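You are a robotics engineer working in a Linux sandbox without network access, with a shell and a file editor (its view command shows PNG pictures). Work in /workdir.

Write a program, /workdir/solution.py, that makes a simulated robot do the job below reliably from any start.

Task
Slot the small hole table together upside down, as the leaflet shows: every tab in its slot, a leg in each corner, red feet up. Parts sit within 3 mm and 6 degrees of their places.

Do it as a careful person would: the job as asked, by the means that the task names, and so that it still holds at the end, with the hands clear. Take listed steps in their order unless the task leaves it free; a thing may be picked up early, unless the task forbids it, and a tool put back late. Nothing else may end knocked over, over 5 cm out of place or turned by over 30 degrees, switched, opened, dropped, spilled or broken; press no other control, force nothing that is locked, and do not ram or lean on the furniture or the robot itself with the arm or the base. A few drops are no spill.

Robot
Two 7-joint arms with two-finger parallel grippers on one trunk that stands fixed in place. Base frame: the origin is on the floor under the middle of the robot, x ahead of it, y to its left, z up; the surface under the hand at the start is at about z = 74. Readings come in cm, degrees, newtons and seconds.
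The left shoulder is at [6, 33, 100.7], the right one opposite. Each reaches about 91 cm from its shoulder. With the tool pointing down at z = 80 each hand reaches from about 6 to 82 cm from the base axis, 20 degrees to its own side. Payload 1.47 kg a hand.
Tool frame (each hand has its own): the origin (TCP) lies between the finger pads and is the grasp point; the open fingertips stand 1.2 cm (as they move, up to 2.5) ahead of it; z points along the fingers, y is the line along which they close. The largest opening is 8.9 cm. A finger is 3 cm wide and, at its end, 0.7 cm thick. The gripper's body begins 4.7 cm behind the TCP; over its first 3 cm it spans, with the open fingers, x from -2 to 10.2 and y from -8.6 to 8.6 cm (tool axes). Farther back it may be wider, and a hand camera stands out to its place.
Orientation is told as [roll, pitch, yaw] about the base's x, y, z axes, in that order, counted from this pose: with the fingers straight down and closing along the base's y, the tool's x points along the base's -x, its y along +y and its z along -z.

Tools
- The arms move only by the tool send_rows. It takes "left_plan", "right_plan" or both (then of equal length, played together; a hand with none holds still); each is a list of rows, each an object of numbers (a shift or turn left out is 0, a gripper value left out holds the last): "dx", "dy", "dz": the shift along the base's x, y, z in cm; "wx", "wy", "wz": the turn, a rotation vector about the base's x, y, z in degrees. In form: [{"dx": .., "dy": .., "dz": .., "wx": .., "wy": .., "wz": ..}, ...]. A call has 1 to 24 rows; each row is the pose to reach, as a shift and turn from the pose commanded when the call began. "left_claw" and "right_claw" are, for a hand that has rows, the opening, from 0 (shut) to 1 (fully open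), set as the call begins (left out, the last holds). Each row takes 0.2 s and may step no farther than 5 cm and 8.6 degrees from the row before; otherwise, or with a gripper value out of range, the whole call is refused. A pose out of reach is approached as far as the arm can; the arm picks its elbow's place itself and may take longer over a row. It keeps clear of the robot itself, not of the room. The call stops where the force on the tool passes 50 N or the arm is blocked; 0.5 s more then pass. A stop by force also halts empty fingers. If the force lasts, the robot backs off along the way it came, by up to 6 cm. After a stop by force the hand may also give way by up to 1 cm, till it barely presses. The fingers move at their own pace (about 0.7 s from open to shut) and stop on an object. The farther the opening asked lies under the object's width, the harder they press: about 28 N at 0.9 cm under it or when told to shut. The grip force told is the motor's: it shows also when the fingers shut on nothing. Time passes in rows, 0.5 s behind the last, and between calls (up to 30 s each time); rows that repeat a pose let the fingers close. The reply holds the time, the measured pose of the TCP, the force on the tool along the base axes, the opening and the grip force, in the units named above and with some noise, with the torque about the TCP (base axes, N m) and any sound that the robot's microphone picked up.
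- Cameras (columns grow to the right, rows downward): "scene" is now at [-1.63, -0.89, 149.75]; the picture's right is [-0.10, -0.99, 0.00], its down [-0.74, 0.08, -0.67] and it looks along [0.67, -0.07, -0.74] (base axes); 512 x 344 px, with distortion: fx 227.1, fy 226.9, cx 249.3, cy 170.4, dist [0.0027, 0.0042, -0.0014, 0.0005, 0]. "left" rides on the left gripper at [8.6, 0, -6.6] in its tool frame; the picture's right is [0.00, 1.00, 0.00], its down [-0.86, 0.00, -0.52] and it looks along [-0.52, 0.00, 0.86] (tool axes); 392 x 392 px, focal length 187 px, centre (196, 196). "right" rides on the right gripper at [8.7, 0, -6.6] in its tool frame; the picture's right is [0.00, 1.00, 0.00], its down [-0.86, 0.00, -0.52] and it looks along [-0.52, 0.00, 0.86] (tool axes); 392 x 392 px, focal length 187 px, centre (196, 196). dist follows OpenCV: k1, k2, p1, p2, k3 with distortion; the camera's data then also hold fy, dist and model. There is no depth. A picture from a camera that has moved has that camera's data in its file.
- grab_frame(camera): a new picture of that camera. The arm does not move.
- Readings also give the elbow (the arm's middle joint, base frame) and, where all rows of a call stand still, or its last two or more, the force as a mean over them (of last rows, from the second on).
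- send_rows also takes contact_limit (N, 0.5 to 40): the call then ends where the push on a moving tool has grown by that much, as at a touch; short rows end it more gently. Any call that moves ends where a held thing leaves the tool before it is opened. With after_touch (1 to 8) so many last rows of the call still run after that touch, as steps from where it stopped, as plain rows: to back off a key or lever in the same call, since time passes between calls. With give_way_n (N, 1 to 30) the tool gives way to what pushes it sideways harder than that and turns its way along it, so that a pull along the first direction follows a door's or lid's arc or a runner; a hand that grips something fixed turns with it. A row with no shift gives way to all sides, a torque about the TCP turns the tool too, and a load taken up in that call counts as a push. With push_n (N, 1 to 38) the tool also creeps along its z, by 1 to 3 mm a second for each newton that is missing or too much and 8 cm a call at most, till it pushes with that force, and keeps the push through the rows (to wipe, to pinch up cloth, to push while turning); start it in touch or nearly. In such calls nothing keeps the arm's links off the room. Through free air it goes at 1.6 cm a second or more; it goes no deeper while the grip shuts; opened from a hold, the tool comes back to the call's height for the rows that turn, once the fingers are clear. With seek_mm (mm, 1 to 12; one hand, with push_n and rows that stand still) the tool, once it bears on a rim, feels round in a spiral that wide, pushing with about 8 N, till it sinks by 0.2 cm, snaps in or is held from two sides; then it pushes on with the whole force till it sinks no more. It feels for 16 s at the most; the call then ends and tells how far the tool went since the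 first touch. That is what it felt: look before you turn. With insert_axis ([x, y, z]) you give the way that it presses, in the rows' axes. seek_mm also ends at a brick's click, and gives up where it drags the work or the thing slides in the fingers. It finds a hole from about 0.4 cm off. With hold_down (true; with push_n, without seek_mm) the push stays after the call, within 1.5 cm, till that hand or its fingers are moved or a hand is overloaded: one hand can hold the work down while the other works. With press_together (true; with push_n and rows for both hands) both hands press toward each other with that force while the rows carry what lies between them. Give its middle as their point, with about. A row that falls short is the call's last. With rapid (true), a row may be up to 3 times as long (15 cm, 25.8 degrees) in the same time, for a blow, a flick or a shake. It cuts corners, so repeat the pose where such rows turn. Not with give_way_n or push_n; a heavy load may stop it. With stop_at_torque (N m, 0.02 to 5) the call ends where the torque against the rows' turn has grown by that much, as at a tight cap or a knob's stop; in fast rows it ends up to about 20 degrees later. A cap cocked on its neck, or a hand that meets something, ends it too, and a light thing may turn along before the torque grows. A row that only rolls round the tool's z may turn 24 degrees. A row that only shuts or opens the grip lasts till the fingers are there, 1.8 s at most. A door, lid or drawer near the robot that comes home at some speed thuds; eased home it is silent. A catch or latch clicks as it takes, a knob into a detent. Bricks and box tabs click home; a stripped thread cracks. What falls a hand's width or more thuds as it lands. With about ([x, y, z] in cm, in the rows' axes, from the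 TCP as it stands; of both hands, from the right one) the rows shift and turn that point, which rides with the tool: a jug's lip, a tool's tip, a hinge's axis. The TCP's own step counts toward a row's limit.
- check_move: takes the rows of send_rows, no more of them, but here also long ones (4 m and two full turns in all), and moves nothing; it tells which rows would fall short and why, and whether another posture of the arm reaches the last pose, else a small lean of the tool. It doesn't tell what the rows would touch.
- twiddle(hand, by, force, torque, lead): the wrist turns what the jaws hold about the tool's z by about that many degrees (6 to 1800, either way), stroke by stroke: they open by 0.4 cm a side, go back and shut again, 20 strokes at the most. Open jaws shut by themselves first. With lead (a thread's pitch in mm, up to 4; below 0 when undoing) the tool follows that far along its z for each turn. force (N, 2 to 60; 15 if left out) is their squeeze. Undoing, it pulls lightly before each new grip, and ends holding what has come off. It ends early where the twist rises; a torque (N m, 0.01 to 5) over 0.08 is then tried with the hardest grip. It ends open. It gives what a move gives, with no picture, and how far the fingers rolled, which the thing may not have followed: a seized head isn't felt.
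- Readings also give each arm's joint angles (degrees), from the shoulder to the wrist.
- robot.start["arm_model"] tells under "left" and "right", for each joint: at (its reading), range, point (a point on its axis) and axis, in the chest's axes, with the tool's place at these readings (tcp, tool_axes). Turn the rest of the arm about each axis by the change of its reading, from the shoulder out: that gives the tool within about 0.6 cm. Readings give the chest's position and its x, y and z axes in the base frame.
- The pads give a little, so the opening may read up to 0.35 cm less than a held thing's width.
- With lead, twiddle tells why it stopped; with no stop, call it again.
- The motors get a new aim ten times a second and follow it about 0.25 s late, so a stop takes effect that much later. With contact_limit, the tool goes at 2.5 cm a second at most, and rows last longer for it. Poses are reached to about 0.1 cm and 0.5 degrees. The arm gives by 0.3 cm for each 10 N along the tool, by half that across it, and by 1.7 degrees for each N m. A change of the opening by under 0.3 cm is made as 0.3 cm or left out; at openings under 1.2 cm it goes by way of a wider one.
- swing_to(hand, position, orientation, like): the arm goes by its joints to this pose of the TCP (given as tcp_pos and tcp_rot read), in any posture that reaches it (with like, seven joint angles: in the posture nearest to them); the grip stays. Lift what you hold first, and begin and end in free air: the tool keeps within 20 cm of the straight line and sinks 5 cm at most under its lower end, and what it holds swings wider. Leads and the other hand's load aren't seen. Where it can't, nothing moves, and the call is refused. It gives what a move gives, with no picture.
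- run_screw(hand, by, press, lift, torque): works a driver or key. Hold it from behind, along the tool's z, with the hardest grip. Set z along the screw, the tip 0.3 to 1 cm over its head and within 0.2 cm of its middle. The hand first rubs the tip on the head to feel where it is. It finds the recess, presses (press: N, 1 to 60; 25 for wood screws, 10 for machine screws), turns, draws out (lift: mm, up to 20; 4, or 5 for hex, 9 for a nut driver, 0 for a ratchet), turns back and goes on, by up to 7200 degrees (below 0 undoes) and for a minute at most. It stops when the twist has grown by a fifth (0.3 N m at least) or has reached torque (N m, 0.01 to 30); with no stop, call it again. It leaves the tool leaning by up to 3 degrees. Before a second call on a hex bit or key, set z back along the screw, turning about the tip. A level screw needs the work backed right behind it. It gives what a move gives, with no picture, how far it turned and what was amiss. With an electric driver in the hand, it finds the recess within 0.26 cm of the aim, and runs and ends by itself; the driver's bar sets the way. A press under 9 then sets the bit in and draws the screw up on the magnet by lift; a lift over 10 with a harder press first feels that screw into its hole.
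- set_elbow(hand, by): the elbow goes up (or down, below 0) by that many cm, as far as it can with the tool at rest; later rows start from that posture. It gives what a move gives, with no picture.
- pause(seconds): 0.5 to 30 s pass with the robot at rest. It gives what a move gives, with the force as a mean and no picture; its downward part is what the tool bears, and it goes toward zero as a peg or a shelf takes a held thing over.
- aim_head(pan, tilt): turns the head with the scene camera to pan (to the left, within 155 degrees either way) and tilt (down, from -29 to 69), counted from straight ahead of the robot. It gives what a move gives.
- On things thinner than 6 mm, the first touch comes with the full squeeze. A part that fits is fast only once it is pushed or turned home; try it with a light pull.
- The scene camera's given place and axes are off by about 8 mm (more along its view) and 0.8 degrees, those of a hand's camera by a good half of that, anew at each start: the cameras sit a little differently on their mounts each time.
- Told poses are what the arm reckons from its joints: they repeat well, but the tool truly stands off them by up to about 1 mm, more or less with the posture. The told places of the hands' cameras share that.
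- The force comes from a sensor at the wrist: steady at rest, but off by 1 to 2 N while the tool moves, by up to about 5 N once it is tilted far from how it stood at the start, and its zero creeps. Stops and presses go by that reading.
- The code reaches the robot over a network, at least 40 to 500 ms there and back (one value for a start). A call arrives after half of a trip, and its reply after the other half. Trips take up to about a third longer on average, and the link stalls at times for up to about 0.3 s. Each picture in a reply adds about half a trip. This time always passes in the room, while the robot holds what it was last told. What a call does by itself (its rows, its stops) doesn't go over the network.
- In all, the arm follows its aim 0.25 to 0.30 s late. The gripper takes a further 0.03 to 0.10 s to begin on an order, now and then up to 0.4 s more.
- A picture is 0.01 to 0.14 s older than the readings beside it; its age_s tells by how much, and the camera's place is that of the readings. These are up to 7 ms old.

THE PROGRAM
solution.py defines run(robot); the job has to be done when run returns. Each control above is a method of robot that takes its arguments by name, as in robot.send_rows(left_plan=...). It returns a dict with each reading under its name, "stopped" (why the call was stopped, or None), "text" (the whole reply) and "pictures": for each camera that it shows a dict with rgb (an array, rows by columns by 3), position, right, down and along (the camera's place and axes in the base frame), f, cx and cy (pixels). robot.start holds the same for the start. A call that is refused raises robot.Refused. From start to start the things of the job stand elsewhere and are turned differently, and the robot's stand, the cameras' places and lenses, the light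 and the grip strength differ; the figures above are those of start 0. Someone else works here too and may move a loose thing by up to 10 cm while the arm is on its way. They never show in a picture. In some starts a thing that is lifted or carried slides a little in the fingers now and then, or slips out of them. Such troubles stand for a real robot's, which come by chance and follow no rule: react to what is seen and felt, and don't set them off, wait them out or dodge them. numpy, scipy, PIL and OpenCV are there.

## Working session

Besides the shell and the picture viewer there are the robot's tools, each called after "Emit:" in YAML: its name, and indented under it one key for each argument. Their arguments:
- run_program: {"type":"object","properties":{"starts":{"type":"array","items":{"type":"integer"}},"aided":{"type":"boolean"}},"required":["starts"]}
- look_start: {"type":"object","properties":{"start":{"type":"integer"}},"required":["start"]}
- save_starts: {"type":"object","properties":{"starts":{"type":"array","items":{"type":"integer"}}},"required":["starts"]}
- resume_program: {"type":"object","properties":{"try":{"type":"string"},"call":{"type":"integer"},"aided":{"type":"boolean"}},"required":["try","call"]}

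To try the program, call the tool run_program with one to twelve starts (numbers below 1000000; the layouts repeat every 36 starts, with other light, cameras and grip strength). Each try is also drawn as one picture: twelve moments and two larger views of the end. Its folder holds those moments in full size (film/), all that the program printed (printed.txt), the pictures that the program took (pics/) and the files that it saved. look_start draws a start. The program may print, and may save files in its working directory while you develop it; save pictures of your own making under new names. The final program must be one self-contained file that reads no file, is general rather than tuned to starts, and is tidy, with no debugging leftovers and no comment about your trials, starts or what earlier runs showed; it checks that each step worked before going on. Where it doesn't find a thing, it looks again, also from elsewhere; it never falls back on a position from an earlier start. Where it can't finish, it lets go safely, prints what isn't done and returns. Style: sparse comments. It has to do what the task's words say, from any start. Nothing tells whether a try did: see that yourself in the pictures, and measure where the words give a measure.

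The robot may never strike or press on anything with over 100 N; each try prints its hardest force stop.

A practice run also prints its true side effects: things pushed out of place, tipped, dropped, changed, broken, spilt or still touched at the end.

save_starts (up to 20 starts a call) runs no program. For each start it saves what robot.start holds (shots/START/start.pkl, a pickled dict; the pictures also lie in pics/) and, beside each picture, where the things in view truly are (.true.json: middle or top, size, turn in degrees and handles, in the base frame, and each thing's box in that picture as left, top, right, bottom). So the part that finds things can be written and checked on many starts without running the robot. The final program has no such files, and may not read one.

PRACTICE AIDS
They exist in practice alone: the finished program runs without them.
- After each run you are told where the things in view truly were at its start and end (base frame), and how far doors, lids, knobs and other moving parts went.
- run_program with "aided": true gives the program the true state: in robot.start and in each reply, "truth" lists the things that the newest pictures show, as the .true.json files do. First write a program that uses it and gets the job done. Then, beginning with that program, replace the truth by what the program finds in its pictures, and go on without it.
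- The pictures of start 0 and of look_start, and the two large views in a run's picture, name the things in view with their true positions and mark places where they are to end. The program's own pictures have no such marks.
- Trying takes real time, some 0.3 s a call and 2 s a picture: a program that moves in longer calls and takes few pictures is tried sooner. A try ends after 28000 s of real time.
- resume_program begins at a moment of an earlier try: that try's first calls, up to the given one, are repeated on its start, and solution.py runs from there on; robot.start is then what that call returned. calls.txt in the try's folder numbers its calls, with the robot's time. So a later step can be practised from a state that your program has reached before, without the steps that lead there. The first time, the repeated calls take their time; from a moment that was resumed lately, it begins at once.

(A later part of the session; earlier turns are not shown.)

Emit:
run_program:
  starts: [3012,3013,3014,3015,3016,3017,3018,3019,3020,3021,3022,3023]

```text
start 3012: the program ran to its end; ended at 885 s after 508 calls; force stops 0; side effects: none; picture: runs/054_start3012/film.png
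truly, at the start (base frame, cm): slotted hole plate middle [62.9, 5.5, 74.3], turned -84.0 degrees; long rib middle [62.0, 32.6, 76.9], turned 0.0 degrees; long apron middle [62.0, 29.2, 76.9], turned 0.0 degrees; long rib middle [62.0, 25.8, 76.9], turned 0.0 degrees; long apron middle [62.0, 22.4, 76.9], turned 0.0 degrees; cross rib middle [62.0, -13.4, 76.9], turned 0.0 degrees; short apron middle [62.0, -16.8, 76.9], turned 0.0 degrees; cross rib middle [62.0, -20.2, 76.9], turned 0.0 degrees; short apron middle [62.0, -23.6, 76.9], turned 0.0 degrees; square tube leg middle [47.8, -26.8, 79.5], turned 74.0 degrees; square tube leg middle [69.1, -29.8, 79.5], turned 134.0 degrees; square tube leg middle [41.5, -12.8, 79.5], turned 107.0 degrees; square tube leg middle [44.9, -1.4, 79.5], turned -13.0 degrees
truly, at the end (base frame, cm): slotted hole plate middle [62.9, 5.5, 74.3], turned -84.0 degrees; long rib middle [58.0, 5.0, 76.6], turned -84.0 degrees; long apron middle [72.4, 6.5, 76.6], turned -84.0 degrees; long rib middle [67.9, 6.1, 76.6], turned -84.0 degrees; long apron middle [53.5, 4.6, 76.6], turned -84.0 degrees; cross rib middle [62.2, 13.0, 76.6], turned 6.0 degrees; short apron middle [61.7, 17.5, 76.6], turned 6.0 degrees; cross rib middle [63.7, -1.9, 76.6], turned 6.0 degrees; short apron middle [64.1, -6.4, 76.6], turned 6.0 degrees; square tube leg middle [56.6, -4.9, 80.1], turned 96.0 degrees; square tube leg middle [71.1, -3.4, 80.1], turned -174.0 degrees; square tube leg middle [54.7, 14.6, 80.1], turned 96.0 degrees; square tube leg middle [69.1, 16.0, 80.1], turned 6.0 degrees; blue hose middle [48.5, 54.6, 74.5]; knurled nut middle [52.6, -53.0, 74.8], turned -90.0 degrees; knurled nut middle [52.6, -60.0, 74.8], turned -90.0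 degrees
The table is assembled.

start 3013: the program ran to its end; ended at 904 s after 527 calls; force stops 0; side effects: none; picture: runs/054_start3013/film.png
truly, at the start (base frame, cm): slotted hole plate middle [67.0, 1.9, 74.3], turned -174.0 degrees; long rib middle [67.0, 27.6, 76.9], turned 0.0 degrees; long apron middle [67.0, 24.2, 76.9], turned 0.0 degrees; long rib middle [67.0, 20.8, 76.9], turned 0.0 degrees; long apron middle [67.0, 17.4, 76.9], turned 0.0 degrees; cross rib middle [67.0, -18.4, 76.9], turned 0.0 degrees; short apron middle [67.0, -21.8, 76.9], turned 0.0 degrees; cross rib middle [67.0, -25.2, 76.9], turned 0.0 degrees; short apron middle [67.0, -28.6, 76.9], turned 0.0 degrees; square tube leg middle [51.5, -28.1, 79.5], turned -156.0 degrees; square tube leg middle [79.8, -34.4, 79.5], turned -178.0 degrees; square tube leg middle [45.7, 14.2, 79.5], turned 150.0 degrees; square tube leg middle [71.1, -35.3, 79.5], turned 19.0 degrees; knurled nut middle [57.6, -58.0, 74.8], turned -90.0 degrees; pipe flange middle [65.4, -57.0, 74.9], turned -90.0 degrees; stop peg middle [73.6, -57.5, 77.5], turned -90.0 degrees
truly, at the end (base frame, cm): slotted hole plate middle [59.1, -0.3, 74.3], turned -172.0 degrees; long rib middle [58.4, 4.6, 76.6], turned 8.0 degrees; long apron middle [57.8, 9.1, 76.6], turned 8.0 degrees; long rib middle [59.8, -5.3, 76.6], turned 8.0 degrees; long apron middle [60.4, -9.8, 76.6], turned 8.0 degrees; cross rib middle [51.7, -1.3, 76.6], turned 98.0 degrees; short apron middle [47.2, -1.9, 76.6], turned 98.0 degrees; cross rib middle [66.5, 0.7, 76.6], turned 98.0 degrees; short apron middle [71.0, 1.4, 76.6], turned 98.0 degrees; square tube leg middle [48.4, 5.6, 80.1],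 turned -82.0 degrees; square tube leg middle [69.7, -6.2, 80.1], turned -172.0 degrees; square tube leg middle [67.8, 8.3, 80.1], turned -172.0 degrees; square tube leg middle [50.4, -8.9, 80.1], turned 98.0 degrees; blue hose middle [53.5, 49.5, 74.5]; knurled nut middle [57.6, -58.0, 74.8], turned -90.0 degrees
The table is assembled.

start 3014: the program ran to its end; ended at 1094 s after 643 calls; force stops 0; side effects: none; picture: runs/054_start3014/film.png
truly, at the start (base frame, cm): slotted hole plate middle [67.3, 6.2, 74.3], turned -85.0 degrees; long rib middle [67.0, 32.6, 76.9], turned 0.0 degrees; long apron middle [67.0, 29.2, 76.9], turned 0.0 degrees; long rib middle [67.0, 25.8, 76.9], turned 0.0 degrees; long apron middle [67.0, 22.4, 76.9], turned 0.0 degrees; cross rib middle [67.0, -13.4, 76.9], turned 0.0 degrees; short apron middle [67.0, -16.8, 76.9], turned 0.0 degrees; cross rib middle [67.0, -20.2, 76.9], turned 0.0 degrees; short apron middle [67.0, -23.6, 76.9], turned 0.0 degrees; square tube leg middle [51.7, -9.8, 79.5], turned 164.0 degrees; square tube leg middle [59.5, -31.8, 79.5], turned -22.0 degrees; square tube leg middle [49.2, 6.5, 79.5], turned -49.0 degrees; square tube leg middle [49.6, -20.7, 79.5], turned -59.0 degrees; blue hose middle [53.5, 54.6, 74.5]; yellow plug middle [64.4, 66.3, 75.0], turned -90.0 degrees; blue plug middle [64.7, 59.7, 74.8], turned -90.0 degrees
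truly, at the end (base frame, cm): slotted hole plate middle [60.5, 5.6, 74.3], turned -89.0 degrees; long rib middle [55.5, 5.5, 76.6], turned -89.0 degrees; long apron middle [70.0, 5.7, 76.6], turned -89.0 degrees; long rib middle [65.5, 5.7, 76.6], turned -89.0 degrees; long apron middle [50.9, 5.4, 76.6], turned -89.0 degrees; cross rib middle [60.6, -1.9, 76.6], turned 1.0 degrees; short apron middle [60.7, -6.5, 76.6], turned 1.0 degrees; cross rib middle [60.3, 13.1, 76.6], turned 1.0 degrees; short apron middle [60.2, 17.6, 76.6], turned 1.0 degrees; square tube leg middle [53.4, -4.3, 80.1], turned -179.0 degrees; square tube leg middle [67.8, -4.0, 80.1], turned 1.0 degrees; square tube leg middle [67.5, 15.5, 80.1], turned -89.0 degrees; square tube leg middle [52.9, 15.2, 80.1], turned -89.0 degrees; blue hose middle [53.5, 54.6, 74.5]; knurled nut middle [57.6, -53.0, 74.8], turned -90.0 degrees; knurled nut middle [57.6, -60.0, 74.8], turned -90.0 degrees
Setback: a long apron slipped out of the fingers
The table is assembled.

start 3015: the program ran to its end; ended at 847 s after 552 calls; force stops 0; side effects: none; picture: runs/054_start3015/film.png
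truly, at the start (base frame, cm): slotted hole plate middle [58.8, 8.5, 74.3], turned -85.0 degrees; long rib middle [57.0, 37.6, 76.9], turned 0.0 degrees; long apron middle [57.0, 34.2, 76.9], turned 0.0 degrees; long rib middle [57.0, 30.8, 76.9], turned 0.0 degrees; long apron middle [57.0, 27.4, 76.9], turned 0.0 degrees; cross rib middle [57.0, -8.4, 76.9], turned 0.0 degrees; short apron middle [57.0, -11.8, 76.9], turned 0.0 degrees; cross rib middle [57.0, -15.2, 76.9], turned 0.0 degrees; short apron middle [57.0, -18.6, 76.9], turned 0.0 degrees; square tube leg middle [43.1, -5.9, 79.5], turned 100.0 degrees; square tube leg middle [80.3, -24.1, 79.5], turned -13.0 degrees; square tube leg middle [42.8, 16.8, 79.5], turned -145.0 degrees; square tube leg middle [56.4, -24.2, 79.5], turned 124.0 degrees; pipe flange middle [55.4, -47.0, 74.9], turned -90.0 degrees; knurled nut middle [47.6, -48.0, 74.8], turned -90.0 degrees; stop peg middle [63.6, -47.5, 77.5], turned -90.0 degrees
truly, at the end (base frame, cm): slotted hole plate middle [58.5, 8.5, 74.3], turned -85.0 degrees; long rib middle [53.6, 8.1, 76.6], turned -86.0 degrees; long apron middle [49.0, 7.7, 76.6], turned -86.0 degrees; long rib middle [63.5, 8.8, 76.6], turned -86.0 degrees; long apron middle [68.0, 9.2, 76.6], turned -86.0 degrees; cross rib middle [57.9, 15.9, 76.6], turned 4.0 degrees; short apron middle [59.5, -3.6, 76.6], turned 5.0 degrees; cross rib middle [59.1, 1.0, 76.6], turned 4.0 degrees; short apron middle [57.6, 20.4, 76.6], turned 4.0 degrees; square tube leg middle [65.1, 18.7, 80.1], turned 94.0 degrees; square tube leg middle [52.0, -1.8, 80.1], turned 4.0 degrees; square tube leg middle [50.6, 17.7, 80.1], turned -176.0 degrees; square tube leg middle [66.4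, -0.7, 80.1], turned -176.0 degrees; knurled nut middle [47.6, -48.0, 74.8], turned -90.0 degrees; knurled nut middle [47.6, -55.0, 74.8], turned -90.0 degrees; blue hose middle [43.5, 59.5, 74.5]
The table is assembled.

start 3016: the program ran to its end; ended at 821 s after 538 calls; force stops 0; side effects: none; picture: runs/054_start3016/film.png
truly, at the start (base frame, cm): slotted hole plate middle [65.8, 7.2, 74.3], turned -94.0 degrees; long rib middle [67.0, 37.6, 76.9], turned 0.0 degrees; long apron middle [67.0, 34.2, 76.9], turned 0.0 degrees; long rib middle [67.0, 30.8, 76.9], turned 0.0 degrees; long apron middle [67.0, 27.4, 76.9], turned 0.0 degrees; cross rib middle [67.0, -8.4, 76.9], turned 0.0 degrees; short apron middle [67.0, -11.8, 76.9], turned 0.0 degrees; cross rib middle [67.0, -15.2, 76.9], turned 0.0 degrees; short apron middle [67.0, -18.6, 76.9], turned 0.0 degrees; square tube leg middle [53.2, -10.8, 79.5], turned -94.0 degrees; square tube leg middle [67.9, -26.9, 79.5], turned -171.0 degrees; square tube leg middle [49.0, 16.2, 79.5], turned -95.0 degrees; square tube leg middle [52.6, -18.8, 79.5], turned -1.0 degrees; knurled nut middle [57.6, -48.0, 74.8], turned -90.0 degrees; blue plug middle [64.7, 54.3, 74.8], turned -90.0 degrees; blue hose middle [53.5, 59.6, 74.5]
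truly, at the end (base frame, cm): slotted hole plate middle [65.8, 7.2, 74.3], turned -94.0 degrees; long rib middle [60.8, 7.6, 76.6], turned -94.0 degrees; long apron middle [75.3, 6.5, 76.6], turned -95.0 degrees; long rib middle [70.8, 6.8, 76.6], turned -95.0 degrees; long apron middle [56.3, 8.0, 76.6], turned 86.0 degrees; cross rib middle [66.4, 14.7, 76.6], turned -5.0 degrees; short apron middle [66.7, 19.2, 76.6], turned -4.0 degrees; cross rib middle [65.2, -0.2, 76.6], turned -4.0 degrees; short apron middle [64.9, -4.8, 76.6], turned -4.0 degrees; square tube leg middle [59.3, 17.6, 80.1], turned -95.0 degrees; square tube leg middle [57.8, -2.0, 80.1], turned -94.0 degrees; square tube leg middle [72.3, -3.1, 80.1], turned -95.0 degrees; square tube leg middle [73.8, 16.4, 80.1], turned 85.0 degrees; knurled nut middle [57.6, -48.0, 74.8], turned -90.0 degrees; blue hose middle [53.5, 59.6, 74.5]; knurled nut middle [57.6, -55.0, 74.8], turned -90.0 degrees
Setback: a leg slipped out of the fingers
The table is assembled.

start 3017: the program ran to its end; ended at 811 s after 570 calls; force stops 0; side effects: none; picture: runs/054_start3017/film.png
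truly, at the start (base frame, cm): slotted hole plate middle [61.8, 11.8, 74.3], turned -9.0 degrees; long rib middle [62.0, 37.6, 76.9], turned 0.0 degrees; long apron middle [62.0, 34.2, 76.9], turned 0.0 degrees; long rib middle [62.0, 30.8, 76.9], turned 0.0 degrees; long apron middle [62.0, 27.4, 76.9], turned 0.0 degrees; cross rib middle [62.0, -8.4, 76.9], turned 0.0 degrees; short apron middle [62.0, -11.8, 76.9], turned 0.0 degrees; cross rib middle [62.0, -15.2, 76.9], turned 0.0 degrees; short apron middle [62.0, -18.6, 76.9], turned 0.0 degrees; square tube leg middle [51.0, -27.3, 79.5], turned -109.0 degrees; square tube leg middle [77.3, -25.7, 79.5], turned -68.0 degrees; square tube leg middle [42.8, 15.3, 79.5], turned -138.0 degrees; square tube leg middle [40.2, -3.7, 79.5], turned 148.0 degrees; blue plug middle [59.7, 54.3, 74.8], turned -90.0 degrees; blue hose middle [48.5, 59.6, 74.5]; knurled nut middle [52.6, -48.0, 74.8], turned -90.0 degrees
truly, at the end (base frame, cm): slotted hole plate middle [61.8, 11.8, 74.3], turned -9.0 degrees; long rib middle [61.0, 6.8, 76.6], turned -9.0 degrees; long apron middle [63.3, 21.2, 76.6], turned -9.0 degrees; long rib middle [62.6, 16.7, 76.6], turned -9.0 degrees; long apron middle [60.4, 2.3, 76.6], turned -9.0 degrees; cross rib middle [69.2, 10.7, 76.6], turned -98.0 degrees; short apron middle [73.7, 10.0, 76.6], turned -99.0 degrees; cross rib middle [54.4, 12.9, 76.6], turned -99.0 degrees; short apron middle [49.9, 13.6, 76.6], turned 81.0 degrees; square tube leg middle [51.0, 6.1, 80.1], turned -99.0 degrees; square tube leg middle [72.5, 17.5, 80.1], turned -98.0 degrees; square tube leg middle [70.3, 3.1, 80.1], turned -98.0 degrees; square tube leg middle [53.2, 20.4, 80.1], turned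 -98.0 degrees; knurled nut middle [52.6, -48.0, 74.8], turned -90.0 degrees; knurled nut middle [52.6, -55.0, 74.8], turned -90.0 degrees; blue hose middle [48.5, 59.6, 74.5]
Setback: a leg slipped out of the fingers
The table is assembled.

start 3018: the program ran to its end; ended at 865 s after 515 calls; force stops 0; side effects: none; picture: runs/054_start3018/film.png
truly, at the start (base frame, cm): slotted hole plate middle [57.9, 9.0, 74.3], turned 0.0 degrees; long rib middle [57.0, 37.6, 76.9], turned 0.0 degrees; long apron middle [57.0, 34.2, 76.9], turned 0.0 degrees; long rib middle [57.0, 30.8, 76.9], turned 0.0 degrees; long apron middle [57.0, 27.4, 76.9], turned 0.0 degrees; cross rib middle [57.0, -8.4, 76.9], turned 0.0 degrees; short apron middle [57.0, -11.8, 76.9], turned 0.0 degrees; cross rib middle [57.0, -15.2, 76.9], turned 0.0 degrees; short apron middle [57.0, -18.6, 76.9], turned 0.0 degrees; square tube leg middle [40.0, -11.2, 79.5], turned -61.0 degrees; square tube leg middle [62.3, -24.2, 79.5], turned -86.0 degrees; square tube leg middle [39.3, -3.0, 79.5], turned -120.0 degrees; square tube leg middle [38.8, 11.7, 79.5], turned -87.0 degrees; knurled nut middle [47.6, -48.0, 74.8], turned -90.0 degrees; pipe flange middle [55.4, -47.0, 74.9], turned -90.0 degrees; stop peg middle [63.6, -47.5, 77.5], turned -90.0 degrees
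truly, at the end (base frame, cm): slotted hole plate middle [57.9, 9.0, 74.3], turned 0.0 degrees; long rib middle [57.9, 14.0, 76.6], turned 0.0 degrees; long apron middle [57.9, -0.5, 76.6], turned 0.0 degrees; long rib middle [57.9, 4.0, 76.6], turned 0.0 degrees; long apron middle [57.9, 18.5, 76.6], turned 0.0 degrees; cross rib middle [65.4, 9.0, 76.6], turned -90.0 degrees; short apron middle [45.9, 8.9, 76.6], turned -90.0 degrees; cross rib middle [50.4, 8.9, 76.6], turned -90.0 degrees; short apron middle [69.9, 9.0, 76.6], turned -90.0 degrees; square tube leg middle [67.6, 16.3, 80.1], turned -89.0 degrees; square tube leg middle [48.0, 16.2, 80.1], turned 0.0 degrees; square tube leg middle [67.7, 1.7, 80.1], turned 0.0 degrees; square tube leg middle [48.2, 1.7, 80.1], turned -90.0 degrees; knurled nut middle [47.6, -48.0, 74.8], turned -90.0 degrees; knurled nut middle [47.6, -55.0, 74.8], turned -90.0 degrees; blue hose middle [43.5, 59.5, 74.5]
The table is assembled.

start 3019: the program ran to its end; ended at 966 s after 586 calls; force stops 0; side effects: none; picture: runs/054_start3019/film.png
truly, at the start (base frame, cm): slotted hole plate middle [70.2, 5.7, 74.3], turned -88.0 degrees; long rib middle [72.0, 32.6, 76.9], turned 0.0 degrees; long apron middle [72.0, 29.2, 76.9], turned 0.0 degrees; long rib middle [72.0, 25.8, 76.9], turned 0.0 degrees; long apron middle [72.0, 22.4, 76.9], turned 0.0 degrees; cross rib middle [72.0, -13.4, 76.9], turned 0.0 degrees; short apron middle [72.0, -16.8, 76.9], turned 0.0 degrees; cross rib middle [72.0, -20.2, 76.9], turned 0.0 degrees; short apron middle [72.0, -23.6, 76.9], turned 0.0 degrees; square tube leg middle [70.6, -30.0, 79.5], turned -92.0 degrees; square tube leg middle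 [93.3, -24.5, 79.5], turned -70.0 degrees; square tube leg middle [53.0, 23.3, 79.5], turned 61.0 degrees; square tube leg middle [52.7, 7.6, 79.5], turned -89.0 degrees; blue hose middle [58.5, 54.6, 74.5]; blue plug middle [69.7, 49.3, 74.8], turned -90.0 degrees
truly, at the end (base frame, cm): slotted hole plate middle [60.4, 6.0, 74.3], turned -87.0 degrees; long rib middle [55.4, 5.7, 76.6], turned -87.0 degrees; long apron middle [50.9, 5.5, 76.6], turned -87.0 degrees; long rib middle [65.4, 6.3, 76.6], turned -87.0 degrees; long apron middle [69.9, 6.5, 76.6], turned -87.0 degrees; cross rib middle [60.8, -1.5, 76.6], turned 3.0 degrees; short apron middle [59.7, 18.0, 76.6], turned 3.0 degrees; cross rib middle [60.0, 13.5, 76.6], turned 3.0 degrees; short apron middle [61.0, -6.0, 76.6], turned 3.0 degrees; square tube leg middle [68.1, -3.3, 80.1], turned 3.0 degrees; square tube leg middle [52.7, 15.3, 80.1], turned -87.0 degrees; square tube leg middle [67.0, 16.2, 80.1], turned 4.0 degrees; square tube leg middle [53.7, -4.2, 80.1], turned -87.0 degrees; blue hose middle [58.5, 54.6, 74.5]; knurled nut middle [62.6, -53.0, 74.8], turned -90.0 degrees
The table is assembled.

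start 3020: the program ran to its end; ended at 722 s after 504 calls; force stops 0; side effects: none; picture: runs/054_start3020/film.png
truly, at the start (base frame, cm): slotted hole plate middle [67.1, -6.3, 74.3], turned 80.0 degrees; long rib middle [67.0, 22.6, 76.9], turned 0.0 degrees; long apron middle [67.0, 19.2, 76.9], turned 0.0 degrees; long rib middle [67.0, 15.8, 76.9], turned 0.0 degrees; long apron middle [67.0, 12.4, 76.9], turned 0.0 degrees; cross rib middle [67.0, -23.4, 76.9], turned 0.0 degrees; short apron middle [67.0, -26.8, 76.9], turned 0.0 degrees; cross rib middle [67.0, -30.2, 76.9], turned 0.0 degrees; short apron middle [67.0, -33.6, 76.9], turned 0.0 degrees; square tube leg middle [81.1, -35.2, 79.5], turned 4.0 degrees; square tube leg middle [49.8, -35.6, 79.5], turned 120.0 degrees; square tube leg middle [54.0, -27.1, 79.5], turned -2.0 degrees; square tube leg middle [49.1, 3.7, 79.5], turned 170.0 degrees; blue hose middle [53.5, 44.6, 74.5]; blue plug middle [64.7, 39.3, 74.8], turned -90.0 degrees
truly, at the end (base frame, cm): slotted hole plate middle [67.1, -6.3, 74.3], turned 80.0 degrees; long rib middle [62.2, -5.4, 76.6], turned -100.0 degrees; long apron middle [57.7, -4.6, 76.6], turned -100.0 degrees; long rib middle [72.0, -7.2, 76.6], turned 80.0 degrees; long apron middle [76.5, -8.0, 76.6], turned 80.0 degrees; cross rib middle [65.8, -13.7, 76.6], turned -10.0 degrees; short apron middle [65.0, -18.2, 76.6], turned -10.0 degrees; cross rib middle [68.4, 1.1, 76.6], turned -10.0 degrees; short apron middle [69.2, 5.5, 76.6], turned -10.0 degrees; square tube leg middle [76.0, 2.1, 80.1], turned -11.0 degrees; square tube leg middle [61.7, 4.6, 80.1], turned 170.0 degrees; square tube leg middle [72.5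, -17.2, 80.1], turned 80.0 degrees; square tube leg middle [58.2, -14.6, 80.1], turned -101.0 degrees; blue hose middle [53.5, 44.6, 74.5]; knurled nut middle [57.6, -63.0, 74.8], turned -90.0 degrees
The table is assembled.

start 3021: the program ran to its end; ended at 988 s after 621 calls; force stops 0; side effects: none; picture: runs/054_start3021/film.png
truly, at the start (base frame, cm): slotted hole plate middle [72.3, -7.3, 74.3], turned -80.0 degrees; long rib middle [72.0, 22.6, 76.9], turned 0.0 degrees; long apron middle [72.0, 19.2, 76.9], turned 0.0 degrees; long rib middle [72.0, 15.8, 76.9], turned 0.0 degrees; long apron middle [72.0, 12.4, 76.9], turned 0.0 degrees; cross rib middle [72.0, -23.4, 76.9], turned 0.0 degrees; short apron middle [72.0, -26.8, 76.9], turned 0.0 degrees; cross rib middle [72.0, -30.2, 76.9], turned 0.0 degrees; short apron middle [72.0, -33.6, 76.9], turned 0.0 degrees; square tube leg middle [66.0, -40.6, 79.5], turned -18.0 degrees; square tube leg middle [91.2, -34.8, 79.5], turned -127.0 degrees; square tube leg middle [54.6, -29.1, 79.5], turned -37.0 degrees; square tube leg middle [52.9, 2.5, 79.5], turned 55.0 degrees; blue hose middle [58.5, 44.6, 74.5]; blue plug middle [69.7, 39.3, 74.8], turned -90.0 degrees
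truly, at the end (base frame, cm): slotted hole plate middle [60.8, -5.1, 74.3], turned -82.0 degrees; long rib middle [55.9, -5.8, 76.6], turned -82.0 degrees; long apron middle [51.4, -6.5, 76.6], turned -82.0 degrees; long rib middle [65.8, -4.3, 76.6], turned -82.0 degrees; long apron middle [70.2, -3.6, 76.6], turned -82.0 degrees; cross rib middle [61.9, -12.5, 76.6], turned 8.0 degrees; short apron middle [62.6, -17.0, 76.6], turned 8.0 degrees; cross rib middle [59.7, 2.3, 76.6], turned 9.0 degrees; short apron middle [59.1, 6.8, 76.6], turned 8.0 degrees; square tube leg middle [69.4, -13.7, 80.1], turned 99.0 degrees; square tube leg middle [52.3, 3.4, 80.1], turned -82.0 degrees; square tube leg middle [55.1, -15.8, 80.1], turned -81.0 degrees; square tube leg middle [66.6, 5.7, 80.1], turned 99.0 degrees; blue hose middle [58.5, 44.6, 74.5]
The table is assembled.

start 3022: the program ran to its end; ended at 853 s after 569 calls; force stops 0; side effects: none; picture: runs/054_start3022/film.png
truly, at the start (base frame, cm): slotted hole plate middle [65.9, 5.7, 74.3], turned -101.0 degrees; long rib middle [67.0, 32.6, 76.9], turned 0.0 degrees; long apron middle [67.0, 29.2, 76.9], turned 0.0 degrees; long rib middle [67.0, 25.8, 76.9], turned 0.0 degrees; long apron middle [67.0, 22.4, 76.9], turned 0.0 degrees; cross rib middle [67.0, -13.4, 76.9], turned 0.0 degrees; short apron middle [67.0, -16.8, 76.9], turned 0.0 degrees; cross rib middle [67.0, -20.2, 76.9], turned 0.0 degrees; short apron middle [67.0, -23.6, 76.9], turned 0.0 degrees; square tube leg middle [51.6, -23.1, 79.5], turned 109.0 degrees; square tube leg middle [78.6, -29.7, 79.5], turned 20.0 degrees; square tube leg middle [49.2, -16.0, 79.5], turned 74.0 degrees;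 square tube leg middle [48.7, -3.0, 79.5], turned -77.0 degrees; blue plug middle [64.7, 49.3, 74.8], turned -90.0 degrees; pipe flange middle [65.4, -52.0, 74.9], turned -90.0 degrees; knurled nut middle [57.6, -53.0, 74.8], turned -90.0 degrees
truly, at the end (base frame, cm): slotted hole plate middle [58.3, 3.3, 74.3], turned -99.0 degrees; long rib middle [63.3, 2.5, 76.6], turned -99.0 degrees; long apron middle [48.9, 4.8, 76.6], turned -99.0 degrees; long rib middle [53.4, 4.1, 76.6], turned -99.0 degrees; long apron middle [67.7, 1.8, 76.6], turned -99.0 degrees; cross rib middle [57.1, -4.1, 76.6], turned -9.0 degrees; short apron middle [56.4, -8.6, 76.6], turned -9.0 degrees; cross rib middle [59.5, 10.7, 76.6], turned -9.0 degrees; short apron middle [60.2, 15.2, 76.6], turned -9.0 degrees; square tube leg middle [49.6, -5.2, 80.1], turned 171.0 degrees; square tube leg middle [52.6, 14.1, 80.1], turned -9.0 degrees; square tube leg middle [64.0, -7.5, 80.1], turned 81.0 degrees; square tube leg middle [67.1, 11.9, 80.1], turned -99.0 degrees; blue hose middle [53.5, 54.6, 74.5]; knurled nut middle [57.6, -53.0, 74.8], turned -90.0 degrees; knurled nut middle [57.6, -60.0, 74.8], turned -90.0 degrees
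The table is assembled.

start 3023: the program ran to its end; ended at 933 s after 504 calls; force stops 0; side effects: none; picture: runs/054_start3023/film.png
truly, at the start (base frame, cm): slotted hole plate middle [69.1, 11.8, 74.3], turned -84.0 degrees; long rib middle [67.0, 37.6, 76.9], turned 0.0 degrees; long apron middle [67.0, 34.2, 76.9], turned 0.0 degrees; long rib middle [67.0, 30.8, 76.9], turned 0.0 degrees; long apron middle [67.0, 27.4, 76.9], turned 0.0 degrees; cross rib middle [67.0, -8.4, 76.9], turned 0.0 degrees; short apron middle [67.0, -11.8, 76.9], turned 0.0 degrees; cross rib middle [67.0, -15.2, 76.9], turned 0.0 degrees; short apron middle [67.0, -18.6, 76.9], turned 0.0 degrees; square tube leg middle [52.2, -4.4, 79.5], turned 83.0 degrees; square tube leg middle [52.0, -12.3, 79.5], turned 22.0 degrees; square tube leg middle [47.9, 17.7, 79.5], turned 78.0 degrees; square tube leg middle [48.1, 8.0, 79.5], turned 167.0 degrees; blue plug middle [64.7, 54.3, 74.8], turned -90.0 degrees; blue hose middle [53.5, 59.6, 74.5]
truly, at the end (base frame, cm): slotted hole plate middle [69.1, 11.8, 74.3], turned -84.0 degrees; long rib middle [64.2, 11.2, 76.6], turned -84.0 degrees; long apron middle [78.6, 12.8, 76.6], turned -84.0 degrees; long rib middle [74.1, 12.3, 76.6], turned -84.0 degrees; long apron middle [59.7, 10.8, 76.6], turned -84.0 degrees; cross rib middle [68.3, 19.2, 76.6], turned 6.0 degrees; short apron middle [67.8, 23.7, 76.6], turned 6.0 degrees; cross rib middle [69.9, 4.3, 76.6], turned 6.0 degrees; short apron middle [70.4, -0.2, 76.6], turned 6.0 degrees; square tube leg middle [75.2, 22.3, 80.1], turned -174.0 degrees; square tube leg middle [60.9, 20.7, 80.1], turned 6.0 degrees; square tube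 leg middle [77.4, 2.8, 80.1], turned -174.0 degrees; square tube leg middle [62.9, 1.4, 80.1], turned -174.0 degrees; knurled nut middle [57.6, -48.0, 74.8], turned -90.0 degrees; blue hose middle [53.5, 59.6, 74.5]; knurled nut middle [57.6, -55.0, 74.8], turned -90.0 degrees
The table is assembled.
```

```bash
cd /workdir && grep -c . runs/054_*/log.txt && grep -h TROUBLE runs/054_*/log.txt | sort | uniq -c; cat runs/054_start3012/printed.txt; ls runs/054_start3012 | head -20
```

```text
runs/054_start3012/log.txt:319
runs/054_start3013/log.txt:326
runs/054_start3014/log.txt:386
runs/054_start3015/log.txt:368
runs/054_start3016/log.txt:334
runs/054_start3017/log.txt:367
runs/054_start3018/log.txt:323
runs/054_start3019/log.txt:352
runs/054_start3020/log.txt:318
runs/054_start3021/log.txt:394
runs/054_start3022/log.txt:352
runs/054_start3023/log.txt:325
      2 TROUBLE a leg slipped out of the fingers
      1 TROUBLE a long apron slipped out of the fingers
The table is assembled.
calls.txt
film
film.png
final.pkl
log.txt
look001.pkl
look002.pkl
look003.pkl
look004.pkl
look005.pkl
look006.pkl
look007.pkl
look008.pkl
look009.pkl
look010.pkl
look011.pkl
look012.pkl
look013.pkl
look014.pkl
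look015.pkl
```

```bash
cd /workdir && rm -rf src_v12 && cp -r src src_v12 && python3 final.py solution.py && cp solution.py final_055.py && diff final_053.py solution.py; grep -rl "truly" runs/054_start3012 | head; grep -nE "open\(|pickle|truth|log\(|# dev" solution.py
```

```text
lines 2180 once: ['run']
attrs never read: set()
undefined: set()
1208a1209,1211
>     def table_top(self):
>         return cv2.morphologyEx((self.room > 0).astype(np.float32), cv2.MORPH_CLOSE, np.ones((11, 11)))
> 
1210,1211c1213
<         filled = cv2.morphologyEx((self.room > 0).astype(np.float32), cv2.MORPH_CLOSE, np.ones((11, 11)))
<         return self.area.value(filled, points) > 0.5
---
>         return self.area.value(self.table_top(), points) > 0.5
1335c1337
<         from_front = cv2.erode(np.cumsum(self.room > 1, 1) * self.area.cell, np.ones((25, 1)))
---
>         from_front = cv2.erode(np.cumsum(self.table_top(), 1) * self.area.cell, np.ones((25, 1)))
1361a1364,1370
>     def hurdle(self, plan):
>         """How far a part has to be lifted to pass straight to the end of a plan."""
>         hold, obstacles = plan.grasp.hold, self.obstacles(plan.part)
>         shape = [*gripper_boxes(plan.grasp.width), Part(plan.part.kind, inverse(hold)).box]
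>         path = np.vstack([carried(pose, shape) for pose in plan.hand.way(plan.start @ hold, plan.end @ hold, 2, 30)])
>         return next((z for z in range(0, 15, 2) if clearance(carried(frame(z=z), path), obstacles) > 1), 15)
> 
1373a1383,1384
>             if merit > best_merit:
>                 merit -= self.hurdle(plan) / 2.5
1525c1536
<             through = hand.move(end, opening=opening)
---
>             through = hand.move(end, step=3 if hand.held else 4.5, opening=opening)
532:            shade = np.log(cv2.GaussianBlur(picture, (0, 0), 0.7).clip(0) + 8)
676:    shade = np.log(cv2.GaussianBlur(view.rgb, (0, 0), 0.8) + 15)
```

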